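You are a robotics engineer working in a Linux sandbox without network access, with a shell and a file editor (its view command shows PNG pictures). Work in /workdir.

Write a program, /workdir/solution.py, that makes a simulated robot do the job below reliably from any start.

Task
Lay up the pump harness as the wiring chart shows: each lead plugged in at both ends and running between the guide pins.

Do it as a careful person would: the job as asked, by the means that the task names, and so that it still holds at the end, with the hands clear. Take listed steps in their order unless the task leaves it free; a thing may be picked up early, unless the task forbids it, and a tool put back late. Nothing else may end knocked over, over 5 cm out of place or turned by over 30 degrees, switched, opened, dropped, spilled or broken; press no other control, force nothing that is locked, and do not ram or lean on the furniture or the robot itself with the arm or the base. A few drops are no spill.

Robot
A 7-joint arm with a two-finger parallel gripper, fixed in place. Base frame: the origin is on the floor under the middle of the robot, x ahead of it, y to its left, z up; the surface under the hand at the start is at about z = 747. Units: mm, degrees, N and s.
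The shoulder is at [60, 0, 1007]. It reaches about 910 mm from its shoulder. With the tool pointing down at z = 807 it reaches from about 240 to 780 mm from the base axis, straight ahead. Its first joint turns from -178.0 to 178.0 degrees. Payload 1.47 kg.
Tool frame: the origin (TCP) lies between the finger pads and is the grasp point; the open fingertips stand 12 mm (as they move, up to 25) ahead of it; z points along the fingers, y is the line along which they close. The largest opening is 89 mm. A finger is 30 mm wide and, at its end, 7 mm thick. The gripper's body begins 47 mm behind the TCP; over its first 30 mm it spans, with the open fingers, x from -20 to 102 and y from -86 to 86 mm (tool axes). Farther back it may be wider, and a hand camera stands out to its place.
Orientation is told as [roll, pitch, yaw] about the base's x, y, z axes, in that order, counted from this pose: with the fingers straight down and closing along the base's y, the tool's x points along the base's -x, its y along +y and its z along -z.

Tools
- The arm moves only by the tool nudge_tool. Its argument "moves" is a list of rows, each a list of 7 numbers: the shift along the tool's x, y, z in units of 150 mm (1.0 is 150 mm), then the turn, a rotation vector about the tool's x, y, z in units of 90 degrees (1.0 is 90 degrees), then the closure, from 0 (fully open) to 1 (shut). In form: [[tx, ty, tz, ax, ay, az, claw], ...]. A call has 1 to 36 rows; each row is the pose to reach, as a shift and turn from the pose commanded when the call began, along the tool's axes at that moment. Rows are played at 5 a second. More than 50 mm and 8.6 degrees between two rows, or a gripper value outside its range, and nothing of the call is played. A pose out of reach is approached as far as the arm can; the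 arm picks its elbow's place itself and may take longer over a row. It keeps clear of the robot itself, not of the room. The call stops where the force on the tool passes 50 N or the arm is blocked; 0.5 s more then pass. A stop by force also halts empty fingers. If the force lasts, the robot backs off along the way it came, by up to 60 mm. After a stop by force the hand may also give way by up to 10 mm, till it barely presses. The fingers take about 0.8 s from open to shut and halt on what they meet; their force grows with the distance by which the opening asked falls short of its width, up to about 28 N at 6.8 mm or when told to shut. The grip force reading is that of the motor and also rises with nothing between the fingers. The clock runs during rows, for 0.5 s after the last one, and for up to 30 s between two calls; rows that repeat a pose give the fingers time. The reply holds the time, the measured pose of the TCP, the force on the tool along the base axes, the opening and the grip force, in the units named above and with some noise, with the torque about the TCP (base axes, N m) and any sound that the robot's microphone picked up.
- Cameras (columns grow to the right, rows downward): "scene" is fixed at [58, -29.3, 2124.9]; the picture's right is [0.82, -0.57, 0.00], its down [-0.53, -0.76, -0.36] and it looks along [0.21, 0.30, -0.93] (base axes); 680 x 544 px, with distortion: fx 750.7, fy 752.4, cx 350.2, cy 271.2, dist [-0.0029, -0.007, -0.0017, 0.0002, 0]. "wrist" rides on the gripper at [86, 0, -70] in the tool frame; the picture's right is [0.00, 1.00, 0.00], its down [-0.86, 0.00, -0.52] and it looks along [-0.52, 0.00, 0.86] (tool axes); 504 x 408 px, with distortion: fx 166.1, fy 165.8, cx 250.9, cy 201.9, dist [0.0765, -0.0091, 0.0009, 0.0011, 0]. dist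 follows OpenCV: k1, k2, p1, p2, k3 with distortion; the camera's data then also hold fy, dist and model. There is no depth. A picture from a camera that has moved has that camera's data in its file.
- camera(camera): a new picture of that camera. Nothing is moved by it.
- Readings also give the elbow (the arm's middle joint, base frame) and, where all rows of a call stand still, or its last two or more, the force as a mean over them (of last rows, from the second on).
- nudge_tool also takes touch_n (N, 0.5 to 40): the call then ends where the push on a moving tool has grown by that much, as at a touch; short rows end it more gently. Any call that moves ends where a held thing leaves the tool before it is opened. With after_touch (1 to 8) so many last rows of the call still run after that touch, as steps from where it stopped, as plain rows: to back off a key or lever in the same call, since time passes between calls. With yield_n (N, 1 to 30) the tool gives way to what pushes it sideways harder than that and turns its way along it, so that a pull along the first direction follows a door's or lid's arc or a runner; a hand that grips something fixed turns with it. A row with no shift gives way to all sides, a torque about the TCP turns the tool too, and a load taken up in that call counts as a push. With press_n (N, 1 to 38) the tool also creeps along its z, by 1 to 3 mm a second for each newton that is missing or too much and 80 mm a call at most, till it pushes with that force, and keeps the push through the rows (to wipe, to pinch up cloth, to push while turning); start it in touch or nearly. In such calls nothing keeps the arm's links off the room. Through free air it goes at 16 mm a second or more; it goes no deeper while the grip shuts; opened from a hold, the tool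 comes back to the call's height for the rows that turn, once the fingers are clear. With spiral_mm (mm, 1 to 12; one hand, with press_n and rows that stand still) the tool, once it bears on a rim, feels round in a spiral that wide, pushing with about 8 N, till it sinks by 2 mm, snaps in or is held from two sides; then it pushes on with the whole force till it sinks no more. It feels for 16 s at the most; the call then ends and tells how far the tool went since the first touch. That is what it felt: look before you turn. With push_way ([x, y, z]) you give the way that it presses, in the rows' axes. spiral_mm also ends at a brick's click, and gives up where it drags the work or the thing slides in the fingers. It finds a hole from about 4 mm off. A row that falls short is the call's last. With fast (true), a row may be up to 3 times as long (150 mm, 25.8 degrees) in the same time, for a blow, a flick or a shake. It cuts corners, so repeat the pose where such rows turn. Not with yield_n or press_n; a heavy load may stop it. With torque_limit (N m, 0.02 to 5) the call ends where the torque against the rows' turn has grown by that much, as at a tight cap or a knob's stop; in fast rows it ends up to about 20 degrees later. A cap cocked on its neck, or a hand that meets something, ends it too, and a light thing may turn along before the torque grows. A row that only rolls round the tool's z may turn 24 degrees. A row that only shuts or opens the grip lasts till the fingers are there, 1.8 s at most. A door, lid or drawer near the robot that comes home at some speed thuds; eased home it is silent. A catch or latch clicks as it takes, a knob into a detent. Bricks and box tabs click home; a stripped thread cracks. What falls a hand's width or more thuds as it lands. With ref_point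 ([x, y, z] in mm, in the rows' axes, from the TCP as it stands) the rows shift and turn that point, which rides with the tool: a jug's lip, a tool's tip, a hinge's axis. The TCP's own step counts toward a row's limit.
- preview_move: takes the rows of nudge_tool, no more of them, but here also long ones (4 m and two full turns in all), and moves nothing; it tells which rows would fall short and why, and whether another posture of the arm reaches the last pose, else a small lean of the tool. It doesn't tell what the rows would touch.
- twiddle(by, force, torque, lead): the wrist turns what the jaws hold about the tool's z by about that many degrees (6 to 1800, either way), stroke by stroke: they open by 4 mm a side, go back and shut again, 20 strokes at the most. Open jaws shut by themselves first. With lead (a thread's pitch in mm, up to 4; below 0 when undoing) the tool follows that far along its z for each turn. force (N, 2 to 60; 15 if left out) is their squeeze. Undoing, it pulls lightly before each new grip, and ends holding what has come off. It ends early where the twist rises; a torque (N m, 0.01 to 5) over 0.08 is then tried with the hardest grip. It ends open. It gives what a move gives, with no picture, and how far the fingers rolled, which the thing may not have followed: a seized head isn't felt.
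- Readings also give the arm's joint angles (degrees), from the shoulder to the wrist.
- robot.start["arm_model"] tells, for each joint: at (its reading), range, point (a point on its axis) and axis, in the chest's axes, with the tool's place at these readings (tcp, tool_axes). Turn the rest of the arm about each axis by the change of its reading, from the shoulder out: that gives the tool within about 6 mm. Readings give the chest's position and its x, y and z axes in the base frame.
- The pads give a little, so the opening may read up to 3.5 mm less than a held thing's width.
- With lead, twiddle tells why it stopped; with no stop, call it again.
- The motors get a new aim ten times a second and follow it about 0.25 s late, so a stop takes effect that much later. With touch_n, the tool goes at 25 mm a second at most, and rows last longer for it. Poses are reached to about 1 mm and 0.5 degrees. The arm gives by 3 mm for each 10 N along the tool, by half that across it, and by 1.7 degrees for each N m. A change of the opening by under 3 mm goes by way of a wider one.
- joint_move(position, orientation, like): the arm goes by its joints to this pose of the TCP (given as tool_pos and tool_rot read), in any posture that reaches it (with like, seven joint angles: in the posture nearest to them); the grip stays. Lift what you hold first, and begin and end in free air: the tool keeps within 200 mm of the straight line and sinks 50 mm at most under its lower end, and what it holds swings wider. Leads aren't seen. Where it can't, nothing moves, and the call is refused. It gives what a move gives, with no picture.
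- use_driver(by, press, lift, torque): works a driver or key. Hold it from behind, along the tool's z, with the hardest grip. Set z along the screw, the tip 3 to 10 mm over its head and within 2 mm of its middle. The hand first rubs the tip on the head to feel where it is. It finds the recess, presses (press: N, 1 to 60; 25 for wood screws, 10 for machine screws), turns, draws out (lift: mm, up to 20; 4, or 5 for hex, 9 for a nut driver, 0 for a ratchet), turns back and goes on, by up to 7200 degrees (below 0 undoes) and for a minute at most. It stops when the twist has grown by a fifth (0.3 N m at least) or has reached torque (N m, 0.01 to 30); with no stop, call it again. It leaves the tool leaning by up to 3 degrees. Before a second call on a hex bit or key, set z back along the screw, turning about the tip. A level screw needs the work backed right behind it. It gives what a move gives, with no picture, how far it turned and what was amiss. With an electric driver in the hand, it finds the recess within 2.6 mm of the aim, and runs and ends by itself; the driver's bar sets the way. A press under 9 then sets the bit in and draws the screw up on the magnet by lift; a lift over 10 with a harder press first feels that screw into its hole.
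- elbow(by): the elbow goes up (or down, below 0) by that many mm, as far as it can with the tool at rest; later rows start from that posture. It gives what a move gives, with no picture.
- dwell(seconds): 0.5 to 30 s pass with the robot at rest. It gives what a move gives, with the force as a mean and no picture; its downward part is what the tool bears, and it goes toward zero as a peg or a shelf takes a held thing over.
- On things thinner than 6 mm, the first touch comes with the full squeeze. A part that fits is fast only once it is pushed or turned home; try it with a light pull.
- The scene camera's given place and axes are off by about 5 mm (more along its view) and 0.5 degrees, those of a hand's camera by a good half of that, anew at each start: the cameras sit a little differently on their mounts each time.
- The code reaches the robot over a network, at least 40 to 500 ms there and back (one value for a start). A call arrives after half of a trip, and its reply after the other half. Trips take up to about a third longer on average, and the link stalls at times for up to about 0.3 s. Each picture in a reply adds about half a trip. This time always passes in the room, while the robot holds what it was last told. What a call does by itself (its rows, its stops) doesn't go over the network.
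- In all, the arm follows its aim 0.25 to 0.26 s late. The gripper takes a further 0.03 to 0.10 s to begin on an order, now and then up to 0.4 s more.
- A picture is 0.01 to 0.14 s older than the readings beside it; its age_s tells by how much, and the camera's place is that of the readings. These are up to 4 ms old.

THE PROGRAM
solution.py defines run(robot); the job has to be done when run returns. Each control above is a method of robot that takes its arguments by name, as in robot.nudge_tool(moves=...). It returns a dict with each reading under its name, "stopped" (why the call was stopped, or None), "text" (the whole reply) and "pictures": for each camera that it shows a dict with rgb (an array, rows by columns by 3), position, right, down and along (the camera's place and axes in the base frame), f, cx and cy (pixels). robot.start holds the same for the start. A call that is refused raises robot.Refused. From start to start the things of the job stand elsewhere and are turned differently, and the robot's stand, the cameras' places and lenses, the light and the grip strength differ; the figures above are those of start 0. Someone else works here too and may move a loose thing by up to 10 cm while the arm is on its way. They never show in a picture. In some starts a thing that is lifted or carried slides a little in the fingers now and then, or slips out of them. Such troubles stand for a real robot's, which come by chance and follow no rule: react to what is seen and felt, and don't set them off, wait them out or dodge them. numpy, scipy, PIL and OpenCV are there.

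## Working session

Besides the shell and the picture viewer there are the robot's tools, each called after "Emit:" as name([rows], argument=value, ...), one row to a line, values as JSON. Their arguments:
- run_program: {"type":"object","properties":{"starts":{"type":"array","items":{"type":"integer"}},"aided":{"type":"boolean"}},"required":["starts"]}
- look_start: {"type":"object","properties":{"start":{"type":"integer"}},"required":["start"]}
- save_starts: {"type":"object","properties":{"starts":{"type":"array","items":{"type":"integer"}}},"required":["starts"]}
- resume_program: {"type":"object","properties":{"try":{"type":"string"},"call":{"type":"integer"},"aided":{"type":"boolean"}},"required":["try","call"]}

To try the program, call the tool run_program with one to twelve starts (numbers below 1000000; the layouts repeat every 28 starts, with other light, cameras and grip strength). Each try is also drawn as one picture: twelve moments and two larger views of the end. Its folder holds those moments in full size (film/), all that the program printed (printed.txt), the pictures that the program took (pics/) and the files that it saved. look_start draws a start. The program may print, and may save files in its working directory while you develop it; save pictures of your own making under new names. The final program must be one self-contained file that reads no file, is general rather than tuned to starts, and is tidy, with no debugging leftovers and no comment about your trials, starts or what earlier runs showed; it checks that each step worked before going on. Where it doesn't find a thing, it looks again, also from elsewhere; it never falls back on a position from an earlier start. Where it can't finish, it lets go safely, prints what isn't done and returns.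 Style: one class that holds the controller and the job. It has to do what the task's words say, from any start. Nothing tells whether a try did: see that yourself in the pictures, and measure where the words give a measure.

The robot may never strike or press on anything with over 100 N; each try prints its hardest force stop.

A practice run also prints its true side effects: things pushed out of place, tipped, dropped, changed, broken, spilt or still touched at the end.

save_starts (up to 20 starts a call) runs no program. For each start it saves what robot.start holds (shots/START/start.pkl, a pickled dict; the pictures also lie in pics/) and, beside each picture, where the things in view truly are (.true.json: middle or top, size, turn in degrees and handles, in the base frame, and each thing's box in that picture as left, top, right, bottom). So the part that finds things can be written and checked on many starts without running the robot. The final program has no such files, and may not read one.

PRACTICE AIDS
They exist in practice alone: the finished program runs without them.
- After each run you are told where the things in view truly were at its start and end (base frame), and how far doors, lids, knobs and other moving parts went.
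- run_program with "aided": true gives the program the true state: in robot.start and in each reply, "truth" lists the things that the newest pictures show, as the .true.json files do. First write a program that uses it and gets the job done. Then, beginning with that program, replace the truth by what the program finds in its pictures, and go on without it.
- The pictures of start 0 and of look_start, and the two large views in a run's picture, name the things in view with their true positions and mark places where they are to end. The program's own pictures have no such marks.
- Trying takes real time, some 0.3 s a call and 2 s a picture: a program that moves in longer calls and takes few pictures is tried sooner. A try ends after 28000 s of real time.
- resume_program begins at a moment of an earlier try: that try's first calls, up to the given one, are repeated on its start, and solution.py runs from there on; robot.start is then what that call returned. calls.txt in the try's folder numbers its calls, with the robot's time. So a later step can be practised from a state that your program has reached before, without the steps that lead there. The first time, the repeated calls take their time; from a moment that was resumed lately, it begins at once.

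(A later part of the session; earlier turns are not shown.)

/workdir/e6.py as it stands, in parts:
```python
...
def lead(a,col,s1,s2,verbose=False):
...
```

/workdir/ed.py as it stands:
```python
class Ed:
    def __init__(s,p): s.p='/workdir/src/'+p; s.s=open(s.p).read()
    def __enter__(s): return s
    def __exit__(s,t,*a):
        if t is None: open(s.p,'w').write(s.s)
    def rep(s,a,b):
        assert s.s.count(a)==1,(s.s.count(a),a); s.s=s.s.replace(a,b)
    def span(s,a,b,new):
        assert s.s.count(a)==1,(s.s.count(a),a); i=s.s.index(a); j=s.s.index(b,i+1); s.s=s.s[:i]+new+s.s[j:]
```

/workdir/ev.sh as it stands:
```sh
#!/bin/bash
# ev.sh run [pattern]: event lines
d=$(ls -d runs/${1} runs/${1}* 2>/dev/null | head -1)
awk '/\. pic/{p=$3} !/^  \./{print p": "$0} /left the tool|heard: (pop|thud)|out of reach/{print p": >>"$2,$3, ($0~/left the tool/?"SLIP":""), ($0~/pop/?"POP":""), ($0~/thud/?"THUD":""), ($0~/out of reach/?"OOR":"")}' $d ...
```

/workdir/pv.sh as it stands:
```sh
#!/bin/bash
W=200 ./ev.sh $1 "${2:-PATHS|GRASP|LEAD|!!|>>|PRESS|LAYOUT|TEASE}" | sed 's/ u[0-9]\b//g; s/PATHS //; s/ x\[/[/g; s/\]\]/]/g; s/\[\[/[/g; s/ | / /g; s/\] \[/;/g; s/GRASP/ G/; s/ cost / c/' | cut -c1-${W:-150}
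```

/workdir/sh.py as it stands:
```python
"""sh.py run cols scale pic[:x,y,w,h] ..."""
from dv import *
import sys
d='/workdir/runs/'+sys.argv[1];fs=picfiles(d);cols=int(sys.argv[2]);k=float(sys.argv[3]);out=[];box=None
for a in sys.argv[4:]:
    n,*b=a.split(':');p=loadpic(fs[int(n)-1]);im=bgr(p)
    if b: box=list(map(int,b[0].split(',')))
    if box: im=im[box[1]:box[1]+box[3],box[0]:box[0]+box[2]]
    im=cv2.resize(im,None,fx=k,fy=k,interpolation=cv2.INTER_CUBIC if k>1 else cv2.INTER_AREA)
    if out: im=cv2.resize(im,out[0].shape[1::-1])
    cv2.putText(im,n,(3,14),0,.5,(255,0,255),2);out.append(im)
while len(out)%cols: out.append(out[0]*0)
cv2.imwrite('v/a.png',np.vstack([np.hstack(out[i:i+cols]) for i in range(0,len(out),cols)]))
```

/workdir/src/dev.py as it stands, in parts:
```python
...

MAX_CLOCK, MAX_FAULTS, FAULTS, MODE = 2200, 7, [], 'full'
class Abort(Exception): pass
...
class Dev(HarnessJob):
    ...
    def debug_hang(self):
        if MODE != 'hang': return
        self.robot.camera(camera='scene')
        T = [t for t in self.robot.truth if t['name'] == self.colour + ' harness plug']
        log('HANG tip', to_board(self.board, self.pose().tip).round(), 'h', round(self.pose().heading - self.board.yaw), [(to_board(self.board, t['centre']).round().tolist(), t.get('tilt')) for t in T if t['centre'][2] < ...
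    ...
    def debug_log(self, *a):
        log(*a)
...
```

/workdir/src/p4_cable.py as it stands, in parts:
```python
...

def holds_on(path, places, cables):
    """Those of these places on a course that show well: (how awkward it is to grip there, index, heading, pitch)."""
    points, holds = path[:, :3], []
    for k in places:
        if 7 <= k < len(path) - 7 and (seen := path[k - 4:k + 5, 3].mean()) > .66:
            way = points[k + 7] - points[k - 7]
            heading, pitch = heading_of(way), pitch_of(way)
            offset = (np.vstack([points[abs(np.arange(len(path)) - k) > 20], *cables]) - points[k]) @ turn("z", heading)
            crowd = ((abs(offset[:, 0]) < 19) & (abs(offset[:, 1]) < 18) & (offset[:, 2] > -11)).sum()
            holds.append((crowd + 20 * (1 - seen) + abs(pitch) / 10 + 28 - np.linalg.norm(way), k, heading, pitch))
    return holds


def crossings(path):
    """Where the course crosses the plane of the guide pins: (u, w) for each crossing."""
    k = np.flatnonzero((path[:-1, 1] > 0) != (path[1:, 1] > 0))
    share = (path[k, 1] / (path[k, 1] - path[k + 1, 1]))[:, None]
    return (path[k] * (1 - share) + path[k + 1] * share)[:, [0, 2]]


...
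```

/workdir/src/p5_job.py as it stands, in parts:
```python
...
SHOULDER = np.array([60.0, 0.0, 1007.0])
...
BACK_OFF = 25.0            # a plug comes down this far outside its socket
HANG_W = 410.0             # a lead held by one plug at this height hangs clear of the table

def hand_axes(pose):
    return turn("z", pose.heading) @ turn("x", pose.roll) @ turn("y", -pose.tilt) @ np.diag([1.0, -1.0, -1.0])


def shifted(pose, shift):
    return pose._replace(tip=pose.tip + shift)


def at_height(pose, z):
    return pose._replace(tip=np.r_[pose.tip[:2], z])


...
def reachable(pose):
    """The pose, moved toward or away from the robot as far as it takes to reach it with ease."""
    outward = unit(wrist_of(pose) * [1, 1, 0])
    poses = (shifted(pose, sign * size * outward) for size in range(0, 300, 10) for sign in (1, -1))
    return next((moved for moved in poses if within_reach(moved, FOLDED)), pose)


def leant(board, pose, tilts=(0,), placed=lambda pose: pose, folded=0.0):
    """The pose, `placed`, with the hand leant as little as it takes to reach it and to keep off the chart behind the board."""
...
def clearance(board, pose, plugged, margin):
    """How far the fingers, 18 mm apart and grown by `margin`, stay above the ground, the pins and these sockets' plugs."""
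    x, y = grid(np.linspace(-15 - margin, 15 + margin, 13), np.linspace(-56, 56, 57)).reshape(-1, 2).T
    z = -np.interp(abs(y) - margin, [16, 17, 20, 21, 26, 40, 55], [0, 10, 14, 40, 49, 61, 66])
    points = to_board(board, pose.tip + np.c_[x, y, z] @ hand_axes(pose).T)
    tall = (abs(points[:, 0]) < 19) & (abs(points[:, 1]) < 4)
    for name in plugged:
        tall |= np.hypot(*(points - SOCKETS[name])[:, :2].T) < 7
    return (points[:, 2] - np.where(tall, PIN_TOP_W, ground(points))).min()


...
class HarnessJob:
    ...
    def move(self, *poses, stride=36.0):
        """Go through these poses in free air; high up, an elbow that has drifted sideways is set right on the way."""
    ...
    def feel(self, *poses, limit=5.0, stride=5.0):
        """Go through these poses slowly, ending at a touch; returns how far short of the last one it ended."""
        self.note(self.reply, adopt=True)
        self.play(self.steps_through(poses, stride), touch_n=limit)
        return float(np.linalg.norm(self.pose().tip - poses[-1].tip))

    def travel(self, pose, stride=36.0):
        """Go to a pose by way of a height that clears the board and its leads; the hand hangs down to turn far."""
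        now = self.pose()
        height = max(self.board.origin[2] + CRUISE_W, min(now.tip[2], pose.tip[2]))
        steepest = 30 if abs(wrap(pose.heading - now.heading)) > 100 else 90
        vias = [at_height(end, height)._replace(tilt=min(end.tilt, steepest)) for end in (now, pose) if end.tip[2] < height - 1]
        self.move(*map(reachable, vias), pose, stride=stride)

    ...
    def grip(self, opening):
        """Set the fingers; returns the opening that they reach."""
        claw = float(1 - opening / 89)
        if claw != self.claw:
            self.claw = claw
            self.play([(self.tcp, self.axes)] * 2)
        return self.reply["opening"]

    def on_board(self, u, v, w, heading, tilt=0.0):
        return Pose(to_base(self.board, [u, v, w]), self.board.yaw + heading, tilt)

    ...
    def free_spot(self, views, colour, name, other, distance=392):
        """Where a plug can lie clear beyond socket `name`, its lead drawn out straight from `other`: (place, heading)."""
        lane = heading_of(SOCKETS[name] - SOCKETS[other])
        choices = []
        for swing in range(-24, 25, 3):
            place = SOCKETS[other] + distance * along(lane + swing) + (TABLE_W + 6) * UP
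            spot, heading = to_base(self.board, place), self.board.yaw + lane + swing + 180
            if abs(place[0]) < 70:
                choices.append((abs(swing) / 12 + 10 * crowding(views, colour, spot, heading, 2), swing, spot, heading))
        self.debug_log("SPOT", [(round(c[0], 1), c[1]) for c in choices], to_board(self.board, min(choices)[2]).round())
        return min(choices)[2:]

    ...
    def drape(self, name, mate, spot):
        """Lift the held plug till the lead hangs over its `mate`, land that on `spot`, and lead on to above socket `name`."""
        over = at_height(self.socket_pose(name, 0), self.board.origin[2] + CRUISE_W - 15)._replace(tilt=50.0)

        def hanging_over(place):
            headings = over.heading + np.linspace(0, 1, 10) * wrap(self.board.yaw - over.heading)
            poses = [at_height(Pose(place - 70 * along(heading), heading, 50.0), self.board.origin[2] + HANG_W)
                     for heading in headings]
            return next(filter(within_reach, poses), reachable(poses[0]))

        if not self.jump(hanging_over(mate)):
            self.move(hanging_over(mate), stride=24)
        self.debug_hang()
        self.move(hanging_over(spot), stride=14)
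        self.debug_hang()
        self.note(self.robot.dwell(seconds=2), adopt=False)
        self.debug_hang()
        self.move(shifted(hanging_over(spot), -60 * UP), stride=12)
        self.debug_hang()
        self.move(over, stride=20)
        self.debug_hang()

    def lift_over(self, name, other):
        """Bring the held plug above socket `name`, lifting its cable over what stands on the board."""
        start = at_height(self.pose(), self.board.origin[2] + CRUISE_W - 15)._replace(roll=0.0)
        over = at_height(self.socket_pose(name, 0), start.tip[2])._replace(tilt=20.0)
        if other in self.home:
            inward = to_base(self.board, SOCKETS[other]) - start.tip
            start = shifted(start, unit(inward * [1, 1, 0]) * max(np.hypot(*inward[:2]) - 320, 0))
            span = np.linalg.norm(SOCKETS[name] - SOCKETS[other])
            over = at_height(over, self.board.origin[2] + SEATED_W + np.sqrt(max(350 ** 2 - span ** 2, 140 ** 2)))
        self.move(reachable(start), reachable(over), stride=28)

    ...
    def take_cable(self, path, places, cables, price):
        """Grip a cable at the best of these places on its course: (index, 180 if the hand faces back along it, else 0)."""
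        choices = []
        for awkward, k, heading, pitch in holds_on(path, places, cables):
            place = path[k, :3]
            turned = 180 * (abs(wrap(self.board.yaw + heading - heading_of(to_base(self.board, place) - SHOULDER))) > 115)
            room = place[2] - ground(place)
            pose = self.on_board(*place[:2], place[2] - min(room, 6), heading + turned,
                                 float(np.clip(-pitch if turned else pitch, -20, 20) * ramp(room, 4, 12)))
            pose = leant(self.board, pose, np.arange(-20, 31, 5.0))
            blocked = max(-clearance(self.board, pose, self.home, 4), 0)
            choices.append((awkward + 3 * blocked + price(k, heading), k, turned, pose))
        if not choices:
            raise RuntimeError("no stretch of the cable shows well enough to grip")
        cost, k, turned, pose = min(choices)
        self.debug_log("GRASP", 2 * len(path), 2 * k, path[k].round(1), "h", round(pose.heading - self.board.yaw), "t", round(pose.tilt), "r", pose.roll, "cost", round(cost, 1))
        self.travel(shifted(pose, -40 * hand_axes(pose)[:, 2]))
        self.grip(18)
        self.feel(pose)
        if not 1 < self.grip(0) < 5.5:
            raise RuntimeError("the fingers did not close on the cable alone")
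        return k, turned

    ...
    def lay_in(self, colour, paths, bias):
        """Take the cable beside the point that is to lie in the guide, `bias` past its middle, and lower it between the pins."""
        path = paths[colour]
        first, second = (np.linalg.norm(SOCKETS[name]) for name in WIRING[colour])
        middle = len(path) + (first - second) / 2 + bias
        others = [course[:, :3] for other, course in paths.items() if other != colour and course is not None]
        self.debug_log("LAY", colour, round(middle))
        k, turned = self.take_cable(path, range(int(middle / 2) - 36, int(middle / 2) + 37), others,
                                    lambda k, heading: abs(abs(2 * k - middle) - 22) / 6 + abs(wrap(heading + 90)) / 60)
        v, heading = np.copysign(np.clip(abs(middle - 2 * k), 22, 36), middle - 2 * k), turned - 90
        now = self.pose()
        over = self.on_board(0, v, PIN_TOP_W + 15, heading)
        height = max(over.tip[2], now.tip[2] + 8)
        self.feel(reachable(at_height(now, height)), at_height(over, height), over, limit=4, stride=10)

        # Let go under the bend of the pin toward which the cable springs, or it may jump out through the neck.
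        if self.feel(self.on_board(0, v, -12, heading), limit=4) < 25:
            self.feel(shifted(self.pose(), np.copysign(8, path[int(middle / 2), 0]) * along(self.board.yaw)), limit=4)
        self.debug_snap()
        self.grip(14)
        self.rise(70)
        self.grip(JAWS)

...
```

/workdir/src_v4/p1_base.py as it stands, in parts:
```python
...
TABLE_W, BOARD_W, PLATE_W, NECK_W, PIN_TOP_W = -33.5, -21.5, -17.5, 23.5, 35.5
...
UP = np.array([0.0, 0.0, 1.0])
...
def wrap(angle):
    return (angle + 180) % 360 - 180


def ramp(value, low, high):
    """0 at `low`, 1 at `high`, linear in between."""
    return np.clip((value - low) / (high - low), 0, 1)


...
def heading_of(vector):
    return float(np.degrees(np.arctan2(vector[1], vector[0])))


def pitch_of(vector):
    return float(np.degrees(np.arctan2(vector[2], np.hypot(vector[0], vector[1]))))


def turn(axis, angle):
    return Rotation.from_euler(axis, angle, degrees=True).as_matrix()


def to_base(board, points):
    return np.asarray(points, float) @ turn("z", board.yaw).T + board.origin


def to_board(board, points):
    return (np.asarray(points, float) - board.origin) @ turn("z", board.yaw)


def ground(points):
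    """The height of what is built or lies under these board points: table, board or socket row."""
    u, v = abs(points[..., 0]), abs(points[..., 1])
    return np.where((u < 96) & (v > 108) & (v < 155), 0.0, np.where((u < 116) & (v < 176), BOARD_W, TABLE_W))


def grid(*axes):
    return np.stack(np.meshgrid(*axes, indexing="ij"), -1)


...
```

```bash
cd /workdir && cat src/p2_board.py src/p3_plug.py
```

```text
# ---------------------------------------------------------------- the board

def spot_board(view):
    """The board's rough pose, from its orange guide plate, blue blocks and grey strip: (score, board)."""
    orange = cv2.GaussianBlur(view.colour["orange"], (0, 0), 1.5)
    count, labels = cv2.connectedComponents((orange > .15).astype(np.uint8))
    if count < 2:
        return 0.0, None
    index = np.arange(1, count)
    largest = index[np.argsort(-ndimage.sum(orange, labels, index))[:25]]
    centres = np.array(ndimage.center_of_mass(orange, labels, largest))[:, ::-1]
    rows = np.array([76.0, 38, 0, -38, -76])
    blocks = grid(np.r_[rows - 9, rows + 9], [-146.0, -128], [0.0]).reshape(-1, 3)
    strip = grid(np.r_[rows - 10, rows + 10], [131.0, 145], [0.0]).reshape(-1, 3)
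    white = grid([-85.0, -50, 50, 85], [-45.0, -20, 20, 45], [BOARD_W]).reshape(-1, 3)
    beyond = np.array([[106.0, -132, 0], [-106, -132, 0], [106, 132, 0], [-106, 132, 0]])
    yaws = np.arange(-180, 180, 1.5)
    turns = turn("z", yaws[:, None])
    best = (0.0, None)
    for centre in on_plane(view, centres, SOCKET_Z + PLATE_W):
        if not 200 < np.hypot(*centre[:2]) < 900:
            continue
        origin = np.r_[centre[:2], SOCKET_Z]
        at_blocks, at_strip, at_white, at_beyond = (project(view, origin + np.einsum("nij,kj->nki", turns, points))
                                                    for points in (blocks, strip, white, beyond))
        level = np.median(sample(view.light, at_white, -2), axis=1)[:, None]
        grey = ramp(level - sample(view.light, at_strip, 2), .15, .35) * (sample(view.strength, at_strip) < .35)
        score = (sample(view.colour["blue"], at_blocks).mean(1) * (.2 + .8 * grey.mean(1))
                 * (1 - .3 * sample(view.colour["blue"], at_beyond).mean(1)) * ramp(level[:, 0], -.7, -.3))
        score = ndimage.uniform_filter1d(score, 3, mode="wrap")
        if score.max() > best[0]:
            best = (float(score.max()), SimpleNamespace(origin=origin, yaw=float(yaws[score.argmax()])))
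    return best


def spot_holes(view, board):
    """Pixels of the socket holes that the view shows clearly, by socket name."""
    step, radius = .5, 30
    offsets = np.arange(-radius, radius + 1) * step
    patch = grid(offsets, offsets, [0.0])[:, :, 0]
    distance = np.linalg.norm(patch[radius - 12:radius + 13, radius - 12:radius + 13], axis=-1)
    disc, ring = distance < 2.8, (distance > 4.3) & (distance < 6)
    kernel = (ring / ring.sum() - disc / disc.sum()).astype(np.float32)
    response = {}
    for name, socket in SOCKETS.items():
        pixels = project(view, to_base(board, socket + patch))
        if sample(view.clear, pixels).min() > .5:
            response[name] = cv2.filter2D(np.exp(sample(view.light, pixels)), -1, kernel)
            response[name] /= np.median(np.exp(sample(view.light, pixels)))
    if len(response) < 4:
        return {}

    def cell(name, du, dv, spin):
        shift = (turn("z", spin) @ SOCKETS[name] - SOCKETS[name])[:2]
        return [np.clip(np.round((d + s) / step).astype(int) + radius, 5, 2 * radius - 5) for d, s in zip((du, dv), shift)]

    du, dv = np.meshgrid(np.arange(-9, 9.1, .5), np.arange(-9, 9.1, .5), indexing="ij")
    spins = np.arange(-3, 3.1, .25)
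    total = np.array([sum(np.clip(r[tuple(cell(name, du, dv, spin))], 0, .5) for name, r in response.items())
                      for spin in spins])
    k, i, j = np.unravel_index(total.argmax(), total.shape)
    holes = {}
    for name, r in response.items():
        a, b = cell(name, du[i, j], dv[i, j], spins[k])
        window = r[a - 5:a + 6, b - 5:b + 6]
        if window[2:-2, 2:-2].max() >= max(window.max(), .16):
            centre = np.array(ndimage.center_of_mass(np.maximum(window - .7 * window.max(), 0)))
            offset = (centre + [a - 5 - radius, b - 5 - radius]) * step
            holes[name] = project(view, to_base(board, SOCKETS[name] + np.r_[offset, 0]))
    return holes


def fit_board(views, board):
    """Fit the board's pose and the hand camera's mounting to the holes: (board, fix, holes used)."""
    def unpack(x):
        return SimpleNamespace(origin=x[:3], yaw=float(x[3])), x[4:]

    def misses(x):
        pose, fix = unpack(x)
        return np.vstack([project(corrected(view, fix), to_base(pose, [SOCKETS[name] for name in holes]))
                          - list(holes.values()) for view, holes in seen])

    def residuals(x):
        return np.r_[misses(x).ravel() / .4, x[4:7] / .5, x[7:] / 4]

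    x = np.r_[board.origin, board.yaw, np.zeros(6)]
    for loss in ("soft_l1", "soft_l1", "cauchy"):
        pose, fix = unpack(x)
        seen = [(view, spot_holes(corrected(view, fix), pose)) for view in views]
        seen = [(view, holes) for view, holes in seen if holes]
        if not seen:
            return board, np.zeros(6), 0
        x = optimize.least_squares(residuals, x, loss=loss, f_scale=1.5, x_scale="jac").x
    return *unpack(x), int((np.linalg.norm(misses(x), axis=1) < 1).sum())


def measure_board(views, rough):
    """The best fit that starts from a pose near the `rough` one."""
    guesses = (SimpleNamespace(origin=to_base(rough, [u, 0, 0]), yaw=rough.yaw + spin)
               for u in (0, -7, 7) for spin in (0, -4.5, 4.5))
    return max((fit_board(views, guess) for guess in guesses), key=lambda fit: fit[2])


# ---------------------------------------------------------------- plugs

def plug_fit(views, colour, centres, axes):
    """How well plugs with these middles and axes (pin to cable) explain the views: 0 to 1 for each."""
    total, weight = 0, 0
    for view in views:
        sight = centres - view.origin
        sight /= np.linalg.norm(sight, axis=1, keepdims=True)
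        cos = abs((sight * axes).sum(1))
        side = np.cross(axes, sight)
        sin = np.linalg.norm(side, axis=1)
        side /= sin[:, None] + 1e-9
        forward = np.cross(sight, side)

        def look(image, stations, widths, rim=0.0, extra=0.0):
            """Mean of a map over points given along the plug's axis and across its outline."""
            s, t = grid(np.asarray(stations, float), np.asarray(widths, float)).reshape(-1, 2).T
            p = sin[:, None] * s + cos[:, None] * rim * np.sqrt(np.maximum(36 - t * t, 0)) + extra
            points = centres[:, None] + p[..., None] * forward[:, None] + t[:, None] * side[:, None]
            return sample(image, project(view, points)).mean(1)

        own = view.plastic[colour]
        body = look(own, [-10, -5, 0, 5, 10], [-4.5, -2, 2, 4.5])
        flanks = look(own, [-10, -5, 0, 5, 10], [-8.5, 8.5])
        pin_end = look(own, [-13], [-4, 4], -1, 1.5) - look(own, [-13], [-4.5, 0, 4.5], -1, -2)
        boot_end = look(own, [13], [-4.7, 4.7], 1, -1.5) - look(own, [13], [-5.5, 5.5], 1, 3)
        boot = look(view.dark, [17, 19, 21], [-1, 1]) * (1 if colour == "black" else 1 - look(own, [17, 19], [0]))
        cable = look(own, [26, 29], [0]) - look(own, [-21, -26, -29], [0])
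        ground = ramp(np.maximum(look(view.light, [-20, 0, 20], [-18]), look(view.light, [-20, 0, 20], [18])), -.8, -.45)
        shown = look(view.clear, [-20, 0, 25], [-8, 8]) > .99
        total += shown * ground * body * (.3 * (1 - flanks) + .2 * pin_end + .1 * boot_end + .25 * boot + .15 * cable)
        weight += shown
    return total / np.maximum(weight, .75 * len(views))


def resting_height(pitch):
    """The height of a plug's middle over what its pin end rests on."""
    sin, cos = np.sin(np.radians(pitch)), np.cos(np.radians(pitch))
    return np.maximum(13 * abs(sin) + 6 * cos, 23 * sin + 2 * cos)


def refine_plug(views, colour, start, spread, floor=None):
    """The best plug near `start` = (x, y, z, heading, pitch), within about `spread`, resting on `floor` if given."""
    best, spread = np.array(start, float), np.array(spread, float)
    steps = np.random.default_rng(0).normal(size=(9, 300, 5))
    for batch in steps:
        trials = best + batch * spread
        if floor is not None:
            trials[:, 2] = floor + resting_height(trials[:, 4])
        fit = plug_fit(views, colour, trials[:, :3], along(trials[:, 3], trials[:, 4]))
        elite = trials[np.argsort(-fit)[:25]]
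        best, spread = elite.mean(0), .8 * elite.std(0) + .25 * spread
    fit = plug_fit(views, colour, best[None, :3], along(best[3], best[4])[None])[0]
    return SimpleNamespace(centre=best[:3], heading=wrap(best[3]), pitch=best[4], fit=float(fit))


def spot_plugs(view, colour, z, near, reach):
    """Plugs of this colour lying at about height z within `reach` of a point, the likeliest first."""
    span = np.arange(-reach, reach + 1, 2.0)
    plane = grid(near[0] + span, near[1] + span, [z])[:, :, 0]
    flat = sample(view.plastic[colour], project(view, plane))
    thick = cv2.GaussianBlur(flat, (0, 0), 1.8) - cv2.GaussianBlur(flat, (0, 0), 8)
    peaks = (thick == ndimage.maximum_filter(thick, 3)) & (thick > .25)
    spots = plane[peaks][np.argsort(-thick[peaks])[:80]]
    if not len(spots):
        return []
    poses = grid(np.arange(len(spots)), np.arange(0, 360, 12), [-6, -3, 0, 3, 6]).reshape(-1, 3)
    axes = along(poses[:, 1])
    centres = spots[poses[:, 0]] + axes * poses[:, 2:]
    fit = plug_fit([view], colour, centres, axes)
    plugs = []
    while len(plugs) < 5 and fit.max() > .25:
        k = fit.argmax()
        plugs.append(refine_plug([view], colour, [*centres[k], poses[k, 1], 0], [2, 2, 0, 7, 0]))
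        offset = centres - centres[k]
        fit[np.hypot(offset @ axes[k] / 2.5, offset @ np.cross(axes[k], UP)) < 8] = 0
    return sorted(plugs, key=lambda plug: -plug.fit)


def find_plugs(views, colour, board, known=()):
    """Loose plugs of this colour on which the views agree, with those `known` already, the likeliest first."""
    table = board.origin[2] + TABLE_W
    found = list(known)
    for view in views:
        for seen in spot_plugs(view, colour, table + 6, view.origin, 330):
            rise, pitch = grid(np.arange(0, 70, 2.0), [0.0, 20, 40]).reshape(-1, 2).T
            ray = seen.centre - view.origin
            centres = seen.centre + np.outer(rise, ray / ray[2])
            fit = plug_fit(views, colour, centres, along(seen.heading, pitch)) - (rise + pitch) / 1000
            k = fit.argmax()
            if fit[k] > .3:
                found.append(refine_plug(views, colour, [*centres[k], seen.heading, pitch[k]], [2, 2, 1, 8, 6]))
    plugs = []
    for plug in sorted(found, key=lambda plug: -plug.fit):
        place = to_board(board, plug.centre)
        upright = place[2] > -8 and min(np.hypot(*(place - socket)[:2]) for socket in SOCKETS.values()) < 16
        if (plug.fit > .45 and place[0] < 190 and place[2] > ground(place) and not upright
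                and all(np.linalg.norm(plug.centre - other.centre) > 15 for other in plugs)):
            plugs.append(plug)
    return plugs


def crowding(views, colour, centre, heading, scale=1.0):
    """How much of other leads lies where the fingers would come down beside a plug."""
    s, t = scale * grid(np.arange(-12, 23, 2.0), [-17.0, -14, -11, -8, 8, 11, 14, 17]).reshape(-1, 2).T
    points = centre + np.outer(s, along(heading)) + np.outer(t, along(heading + 90)) - 4 * UP
    return min(sum(sample(view.colour[other], project(view, points)).mean() for other in WIRING if other != colour)
               + 1 - sample(view.clear, project(view, points)).mean() for view in views)
```

```bash
cd /workdir && ./pv.sh 025_start38 | head -70; python3 sh.py 025_start38 3 1 119 120 127 128 135 136
```

```text
13: LEAD black
35: bla:454[45 35]
35:  G 454 266 [51.6 3 33.3 0.9] h 27 t -16 r 0.0 c5.2
43: bla:458[8 -3]
49: LEAD blue
68: blu:448[152 -29] bla:458[8 -3]
68:  G 448 172 [132.8 43.6 -5.1 0.9] h -33 t 10 r 16.0 c10.5
76: blu:446[134 -20] bla:458[8 -9]
76:  G 446 264 [128.6 -11.5 -8.5 1 ] h 59 t 0 r -18.0 c7.4
84: blu:448[18 -6] bla:454[10 -9]
84:  G 448 152 [24 31.5 26.9 0.9] h -88 t -20 r 0.0 c12.0
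92: blu:448[17 -7] bla:456[9 -13]
92:  G 448 156 [ 9.4 30.9 17.9 0.9] h -88 t -20 r 0.0 c15.1
100: blu:448[17 -7] bla:460[8 -13]
106: LEAD red
120: LAYOUT False
128: LAYOUT False
136: LAYOUT False
143: blu:450[17 -6] bla:456[11 -8]
143:  G 450 160 [ 6.2 29.8 17.5 1 ] h -88 t -20 r 0.0 c14.7
151: blu:452[21 -10] bla:460[8 -12]
151:  G 452 290 [ 27 -37.9 44.1 0.8] h -23 t 20 r 0.0 c16.3
159: blu:448[32 -2] bla:458[9 -13]
159:  G 448 144 [17.2 35 21.6 1 ] h -67 t -20 r 0.0 c12.0
167: blu:448[24 -2] bla:464[9 -14]
167:  G 448 146 [ 6.9 31.8 19.2 0.8] h -76 t -20 r 0.0 c16.0
175: blu:448[20 -9] bla:460[9 -13]
181: LEAD yellow
200: blu:448[20 -9] yel:454[23 73] bla:456[7 -10]
200:  G 448 180 [ 8.4 36.9 7.7 1 ] h -33 t -20 r 0.0 c26.4
208: blu:446[18 -7] yel:452[19 70] bla:460[9 -14]
208:  G 452 194 [ 44 -13 73.3 0.9] h -24 t 4 r 0.0 c3.9
216: blu:448[24 -4] yel:452[3 14] bla:464[9 -11]
216:  G 448 306 [ 28 -42.9 27.1 1 ] h -57 t 20 r 0.0 c29.4
224: blu:450[15 2] yel:452[1 9] bla:462[7 -10]
224:  G 450 138 [-17.5 57.1 57.3 0.8] h -89 t -20 r 0.0 c15.9
232: blu:448[18 25] yel:454[7 4] bla:466[9 -11]
232: LEAD green
238: !! green: the fingers met something beside the plug
258: blu:446[19 25] yel:454[8 5] gre:452[107 9] bla:464[9 -11]
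258:  G 446 282 [ -3.8 -33.5 -9.1 0.8] h -90 t 20 r 0.0 c17.6
258: !! the fingers did not close on the cable alone
```

View /workdir/v/a.png

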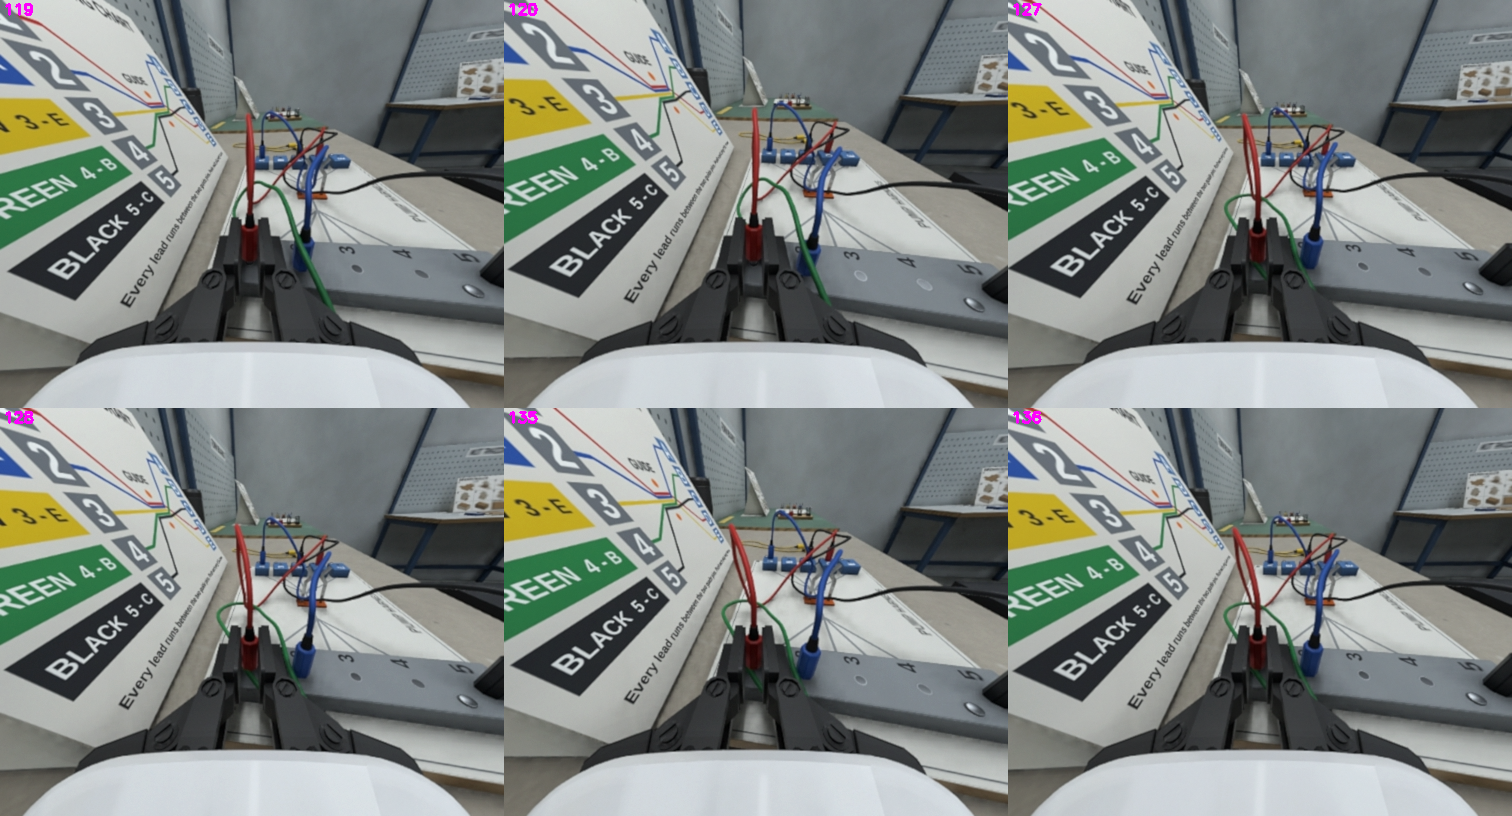

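```bash
cd /workdir && cat sh.py; python3 sh.py 025_start38 3 2 36:130,60,250,220 77:130,60,250,220 85:130,60,250,220 93:130,60,250,220 144:130,60,250,220 152:130,60,250,220
```

```text
"""sh.py run cols scale pic[:x,y,w,h] ..."""
from dv import *
import sys
d='/workdir/runs/'+sys.argv[1];fs=picfiles(d);cols=int(sys.argv[2]);k=float(sys.argv[3]);out=[];box=None
for a in sys.argv[4:]:
    n,*b=a.split(':');p=loadpic(fs[int(n)-1]);im=bgr(p)
    if b: box=list(map(int,b[0].split(',')))
    if box: im=im[box[1]:box[1]+box[3],box[0]:box[0]+box[2]]
    im=cv2.resize(im,None,fx=k,fy=k,interpolation=cv2.INTER_CUBIC if k>1 else cv2.INTER_AREA)
    if out: im=cv2.resize(im,out[0].shape[1::-1])
    cv2.putText(im,n,(3,14),0,.5,(255,0,255),2);out.append(im)
while len(out)%cols: out.append(out[0]*0)
cv2.imwrite('v/a.png',np.vstack([np.hstack(out[i:i+cols]) for i in range(0,len(out),cols)]))
```

View /workdir/v/a.png

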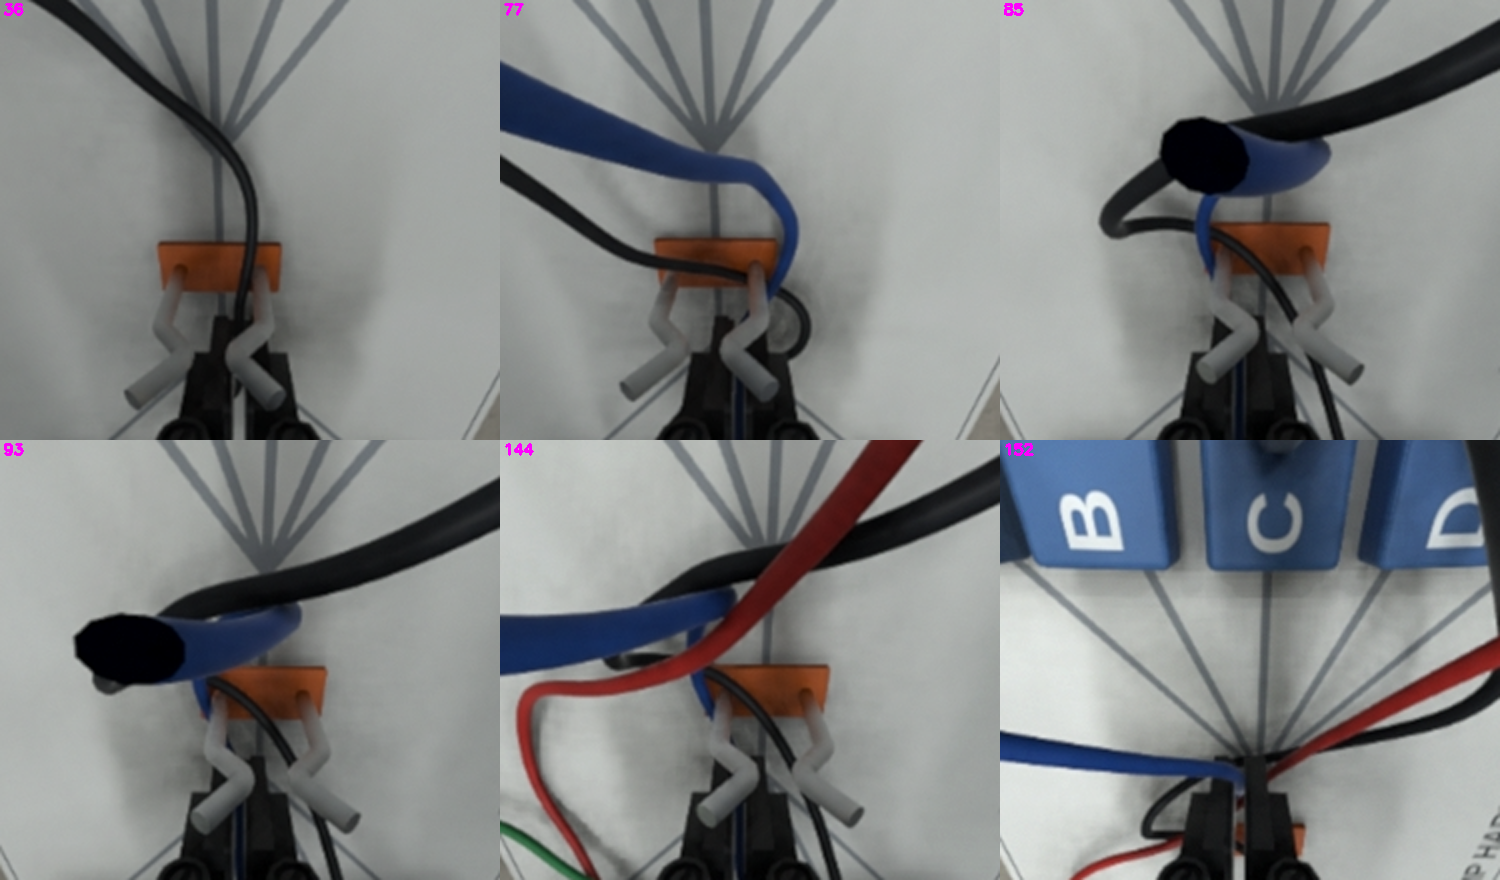

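```bash
cd /workdir && cp -r src src_v5 && cat > /tmp/e.py <<'EOF'
from ed import Ed
with Ed('p4_cable.py') as e:
    e.span('def holds_on(', 'def crossings(', '''def holds_on(path, places, cables):
    """Those of these places on a course that show well: (how awkward it is to grip there, index, heading, pitch, depth)."""
    points, holds = path[:, :3], []
    for k in places:
        if 7 <= k < len(path) - 7 and (seen := path[k - 4:k + 5, 3].mean()) > .66:
            way = points[k + 7] - points[k - 7]
            heading, pitch = heading_of(way), pitch_of(way)
            offset = (np.vstack([points[abs(np.arange(len(path)) - k) > 20], *cables]) - points[k]) @ turn("z", heading)
            beside = offset[(abs(offset[:, 0]) < 19) & (abs(offset[:, 1]) < 18), 2]
            depth = min(np.clip(-5 - beside.max(initial=-99), 5, 11), points[k, 2] - ground(points[k]))
            awkward = (beside > -5 - depth).sum() + 20 * (1 - seen) + abs(pitch) / 10 + 28 - np.linalg.norm(way) - depth / 4
            holds.append((awkward, k, heading, pitch, depth))
    return holds


''')
with Ed('p5_job.py') as e:
    e.rep('''    points = to_board(board, pose.tip + np.c_[x, y, z] @ hand_axes(pose).T)
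''', '''    flanks = grid([-15 - margin, 15 + margin], np.linspace(-16 - margin, 16 + margin, 17), -np.arange(0, 66, 3)).reshape(-1, 3)
    points = to_board(board, pose.tip + np.vstack([np.c_[x, y, z], flanks]) @ hand_axes(pose).T)
''')
    e.span('''        self.debug_hang()
        self.move(hanging_over(spot), stride=14)''', '''    def lift_over(''', '''        self.move(hanging_over(spot), stride=12)
        self.debug_hang()

        # A very slow landing stops the swing; a swinging plug would roll over and twist the lead.
        self.move(shifted(hanging_over(spot), -24 * UP), stride=.4)
        self.debug_hang()
        self.move(over, stride=16)
        self.debug_hang()

''')
    e.span('''        for awkward, k, heading, pitch in holds_on(''', '''        if not choices:''', '''        for awkward, k, heading, pitch, depth in holds_on(path, places, cables):
            place = path[k, :3]
            turned = 180 * (abs(wrap(self.board.yaw + heading - heading_of(to_base(self.board, place) - SHOULDER))) > 115)
            square = float(np.clip(-pitch if turned else pitch, -25, 25) * ramp(place[2] - ground(place), 4, 16))
            for tilt in (square, 0.0):
                pose = leant(self.board, self.on_board(*place, heading + turned, tilt), np.arange(-20, 31, 5.0))
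                pose = shifted(pose, depth * hand_axes(pose)[:, 2])
                blocked = max(-clearance(self.board, pose, self.home, 4), 0)
                choices.append((awkward + 3 * blocked + abs(pose.tilt - square) / 6 + price(k, heading), k, turned, pose))
''')
    e.rep('min(choices)\n        self.debug_log("GRASP"', 'min(choices, key=lambda choice: choice[0])\n        self.debug_log("GRASP"')
    e.rep('''        self.travel(shifted(pose, -40 * hand_axes(pose)[:, 2]))
        self.grip(18)
''', '''        above = max(40, 1.15 * (PIN_TOP_W + 20 - to_board(self.board, pose.tip)[2]))
        self.travel(shifted(pose, -above * hand_axes(pose)[:, 2]))
        self.grip(18)
''')
    e.span('''        k, turned = self.take_cable(path, range(int(middle / 2) - 36''', '''        # Let go under''', '''        k, turned = self.take_cable(path, range(int(middle / 2) - 30, int(middle / 2) + 31), others,
                                    lambda k, heading: abs(abs(2 * k - middle) - BESIDE) / 5 + abs(wrap(heading + 90)) / 60)
        v, heading = np.copysign(BESIDE, middle - 2 * k), turned - 90
        now = self.pose()
        lifted = at_height(now, max(self.board.origin[2] + PIN_TOP_W + 15, now.tip[2] + 8))
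        self.feel(reachable(lifted), self.on_board(0, v, PIN_TOP_W + 50, heading), limit=4, stride=10)

''')
    e.rep('''        if self.feel(self.on_board(0, v, -12, heading), limit=4) < 25:''', '''        if self.feel(*(self.on_board(0, v, w, heading) for w in (PIN_TOP_W + 15, -13)), limit=4) < 22:''')
    e.rep('''HANG_W = 410.0''', '''BESIDE = 19.5              # the fingers pass this far from the guide pins as they lay a cable in
HANG_W = 410.0''')
with Ed('dev.py') as e:
    e.rep("= 2200, 7, [], 'full'", "= 2400, 8, [], 'hang'")
EOF
python3 /tmp/e.py && ./bd.sh && timeout 300 python3 mock.py 024_start4 | tail -5; sed -n '/def drape/,/def lift_over/p' src/p5_job.py
```

```text
not done: the blue lead was not seen between the guide pins
not done: the yellow lead is not plugged into E
not done: the green lead is not plugged into 4 and B
1 of 5 leads are plugged in and run between the guide pins
time 2357.200000000003
    def drape(self, name, mate, spot):
        """Lift the held plug till the lead hangs over its `mate`, land that on `spot`, and lead on to above socket `name`."""
        over = at_height(self.socket_pose(name, 0), self.board.origin[2] + CRUISE_W - 15)._replace(tilt=50.0)

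        def hanging_over(place):
            headings = over.heading + np.linspace(0, 1, 10) * wrap(self.board.yaw - over.heading)
            poses = [at_height(Pose(place - 70 * along(heading), heading, 50.0), self.board.origin[2] + HANG_W)
                     for heading in headings]
            return next(filter(within_reach, poses), reachable(poses[0]))

        if not self.jump(hanging_over(mate)):
            self.move(hanging_over(mate), stride=24)
        self.move(hanging_over(spot), stride=12)
        self.debug_hang()

        # A very slow landing stops the swing; a swinging plug would roll over and twist the lead.
        self.move(shifted(hanging_over(spot), -24 * UP), stride=.4)
        self.debug_hang()
        self.move(over, stride=16)
        self.debug_hang()

    def lift_over(self, name, other):
```

Emit:
run_program(starts=[38,29,46,49], aided=true)

```text
start 38: the program ran to its end; ended at 2272 s after 1026 calls; force stops 0; side effects: none; picture: runs/026_start38/film.png
truly, at the start (base frame, mm): red harness lead middle [505.0, 344.0, 744.0]; red harness plug middle [367.0, 345.0, 746.0], turned -81.0 degrees; red harness plug middle [385.0, 288.0, 746.0], turned -82.0 degrees; blue harness lead middle [512.0, -293.0, 743.0]; blue harness plug middle [404.0, -215.0, 746.0], turned -116.0 degrees; blue harness plug middle [384.0, -254.0, 746.0], turned -116.0 degrees; yellow harness lead middle [524.0, -354.0, 743.0]; yellow harness plug middle [396.0, -313.0, 746.0], turned -67.0 degrees; yellow harness plug middle [413.0, -354.0, 746.0], turned -67.0 degrees; green harness lead middle [452.0, 366.0, 743.0]; green harness plug middle [351.0, 454.0, 746.0], turned -119.0 degrees; green harness plug middle [328.0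, 416.0, 746.0], turned -123.0 degrees; black harness lead middle [366.0, 205.0, 743.0]; black harness plug middle [248.0, 204.0, 746.0], turned -104.0 degrees; black harness plug middle [237.0, 162.0, 746.0], turned -104.0 degrees; wiring chart middle [679.0, -16.0, 873.0], turned -85.0 degrees
truly, at the end (base frame, mm): red harness lead middle [432.0, 14.0, 816.0]; red harness plug middle [501.0, 135.0, 785.0], turned 166.0 degrees; red harness plug middle [387.0, -135.0, 785.0], turned -7.0 degrees; blue harness lead middle [444.0, -13.0, 806.0]; blue harness plug middle [463.0, 135.0, 785.0], turned -173.0 degrees; blue harness plug middle [501.0, -134.0, 786.0], turned 43.0 degrees; yellow harness lead middle [412.0, -15.0, 821.0]; yellow harness plug middle [425.0, 135.0, 785.0], turned -174.0 degrees; yellow harness plug middle [349.0, -135.0, 785.0], turned -95.0 degrees; green harness lead middle [403.0, 15.0, 813.0]; green harness plug middle [387.0, 135.0, 785.0], turned -32.0 degrees; green harness plug middle [463.0, -135.0, 785.0], turned -160.0 degrees; black harness lead middle [403.0, -2.0, 804.0]; black harness plug middle [349.0, 135.0, 785.0], turned -174.0 degrees; black harness plug middle [425.0, -135.0, 786.0], turned -6.0 degrees; wiring chart middle [681.0, -16.0, 873.0], turned -85.0 degrees
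the fingers did not close on the cable alone
green: the fingers met something beside the plug
5 of 5 leads are plugged in and run between the guide pins

start 29: the program ran to its end; ended at 2390 s after 1300 calls; force stops 0; side effects: none; picture: runs/026_start29/film.png
truly, at the start (base frame, mm): red harness lead middle [113.0, 715.0, 744.0]; red harness plug middle [26.0, 611.0, 746.0], turned -38.0 degrees; red harness plug middle [50.0, 601.0, 746.0], turned -38.0 degrees; blue harness lead middle [447.0, 324.0, 752.0]; blue harness plug middle [329.0, 264.0, 746.0], turned -41.0 degrees; blue harness plug middle [363.0, 235.0, 746.0], turned -41.0 degrees; yellow harness lead middle [523.0, 237.0, 743.0]; yellow harness plug middle [413.0, 161.0, 746.0], turned -46.0 degrees; yellow harness plug middle [444.0, 130.0, 746.0], turned -46.0 degrees; green harness lead middle [64.0, 703.0, 744.0]; green harness plug middle [-59.0, 668.0, 746.0], turned -59.0 degrees; green harness plug middle [-48.0, 622.0, 746.0], turned -58.0 degrees; black harness lead middle [176.0, 607.0, 743.0]; black harness plug middle [89.0, 537.0, 746.0], turned -73.0 degrees; black harness plug middle [102.0, 495.0, 746.0], turned -73.0 degrees
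truly, at the end (base frame, mm): red harness lead middle [344.0, 502.0, 809.0]; red harness plug middle [294.0, 626.0, 785.0], turned -150.0 degrees; red harness plug middle [404.0, 356.0, 786.0], turned 40.0 degrees; blue harness lead middle [363.0, 515.0, 806.0]; blue harness plug middle [267.0, 600.0, 785.0], turned -103.0 degrees; blue harness plug middle [485.0, 436.0, 786.0], turned 43.0 degrees; yellow harness lead middle [341.0, 469.0, 811.0]; yellow harness plug middle [241.0, 573.0, 786.0], turned -109.0 degrees; yellow harness plug middle [377.0, 328.0, 786.0], turned 44.0 degrees; green harness lead middle [341.0, 494.0, 822.0]; green harness plug middle [214.0, 546.0, 786.0], turned -68.0 degrees; green harness plug middle [458.0, 408.0, 785.0], turned 41.0 degrees; black harness lead middle [304.0, 443.0, 802.0]; black harness plug middle [187.0, 519.0, 786.0], turned 82.0 degrees; black harness plug middle [431.0, 382.0, 785.0], turned 42.0 degrees
red: the fingers met something beside the plug
red: the fingers met something beside the plug
red: the fingers did not close on the cable alone
5 of 5 leads are plugged in and run between the guide pins

start 46: the program ran to its end; ended at 1485 s after 811 calls; force stops 0; side effects: none; picture: runs/026_start46/film.png
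truly, at the start (base frame, mm): red harness lead middle [107.0, 542.0, 744.0]; red harness plug middle [-24.0, 529.0, 746.0], turned -75.0 degrees; red harness plug middle [-12.0, 487.0, 746.0], turned -75.0 degrees; blue harness lead middle [579.0, 294.0, 743.0]; blue harness plug middle [483.0, 213.0, 746.0], turned -38.0 degrees; blue harness plug middle [517.0, 186.0, 746.0], turned -38.0 degrees; yellow harness lead middle [529.0, 223.0, 743.0]; yellow harness plug middle [467.0, 105.0, 746.0], turned -18.0 degrees; yellow harness plug middle [509.0, 91.0, 746.0], turned -18.0 degrees; green harness lead middle [135.0, 749.0, 743.0]; green harness plug middle [3.0, 731.0, 746.0], turned -73.0 degrees; green harness plug middle [16.0, 689.0, 746.0], turned -73.0 degrees; black harness lead middle [174.0, 632.0, 743.0]; black harness plug middle [73.0, 544.0, 746.0], turned -39.0 degrees; black harness plug middle [107.0, 517.0, 746.0], turned -39.0 degrees
truly, at the end (base frame, mm): red harness lead middle [361.0, 434.0, 806.0]; red harness plug middle [294.0, 556.0, 785.0], turned -160.0 degrees; red harness plug middle [404.0, 284.0, 787.0], turned 39.0 degrees; blue harness lead middle [368.0, 432.0, 810.0]; blue harness plug middle [267.0, 529.0, 786.0], turned -117.0 degrees; blue harness plug middle [485.0, 365.0, 785.0], turned 77.0 degrees; yellow harness lead middle [331.0, 393.0, 827.0]; yellow harness plug middle [240.0, 502.0, 785.0], turned -122.0 degrees; yellow harness plug middle [377.0, 258.0, 786.0], turned -6.0 degrees; green harness lead middle [345.0, 420.0, 817.0]; green harness plug middle [214.0, 475.0, 785.0], turned 140.0 degrees; green harness plug middle [458.0, 338.0, 785.0], turned 40.0 degrees; black harness lead middle [317.0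, 397.0, 816.0]; black harness plug middle [187.0, 448.0, 785.0], turned 140.0 degrees; black harness plug middle [431.0, 311.0, 786.0], turned 39.0 degrees
5 of 5 leads are plugged in and run between the guide pins

start 49: the program ran to its end; ended at 1227 s after 624 calls; force stops 0; side effects: none; picture: runs/026_start49/film.png
truly, at the start (base frame, mm): red harness lead middle [142.0, 683.0, 745.0]; red harness plug middle [47.0, 583.0, 746.0], turned -34.0 degrees; red harness plug middle [101.0, 557.0, 746.0], turned -31.0 degrees; blue harness lead middle [543.0, 305.0, 743.0]; blue harness plug middle [452.0, 207.0, 746.0], turned -33.0 degrees; blue harness plug middle [489.0, 183.0, 746.0], turned -33.0 degrees; yellow harness lead middle [686.0, 120.0, 743.0]; yellow harness plug middle [557.0, 83.0, 746.0], turned -64.0 degrees; yellow harness plug middle [577.0, 43.0, 746.0], turned -64.0 degrees; green harness lead middle [88.0, 642.0, 743.0]; green harness plug middle [-44.0, 622.0, 746.0], turned -66.0 degrees; green harness plug middle [-31.0, 580.0, 746.0], turned -72.0 degrees; black harness lead middle [168.0, 536.0, 743.0]; black harness plug middle [51.0, 489.0, 746.0], turned -72.0 degrees; black harness plug middle [64.0, 447.0, 746.0], turned -72.0 degrees
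truly, at the end (base frame, mm): red harness lead middle [349.0, 436.0, 812.0]; red harness plug middle [294.0, 556.0, 785.0], turned -114.0 degrees; red harness plug middle [404.0, 285.0, 785.0], turned 40.0 degrees; blue harness lead middle [407.0, 487.0, 790.0]; blue harness plug middle [267.0, 529.0, 785.0], turned -118.0 degrees; blue harness plug middle [485.0, 365.0, 785.0], turned 85.0 degrees; yellow harness lead middle [686.0, 120.0, 743.0]; yellow harness plug middle [557.0, 83.0, 746.0], turned -64.0 degrees; yellow harness plug middle [577.0, 43.0, 746.0], turned -64.0 degrees; green harness lead middle [338.0, 431.0, 815.0]; green harness plug middle [214.0, 475.0, 786.0], turned -130.0 degrees; green harness plug middle [459.0, 338.0, 785.0], turned 42.0 degrees; black harness lead middle [168.0, 538.0, 743.0]; black harness plug middle [52.0, 490.0, 746.0], turned -70.0 degrees; black harness plug middle [64.0, 447.0, 746.0], turned -72.0 degrees; wiring chart middle [448.0, 670.0, 873.0], turned -28.0 degrees
the arm was stopped (out of reach)
the arm was stopped (out of reach)
the arm was stopped (out of reach)
the arm was stopped (out of reach)
the fingers did not close on the cable alone
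the arm was stopped (out of reach)
the fingers did not close on the cable alone
the arm was stopped (out of reach)
the arm was stopped (out of reach)
ABORT
```

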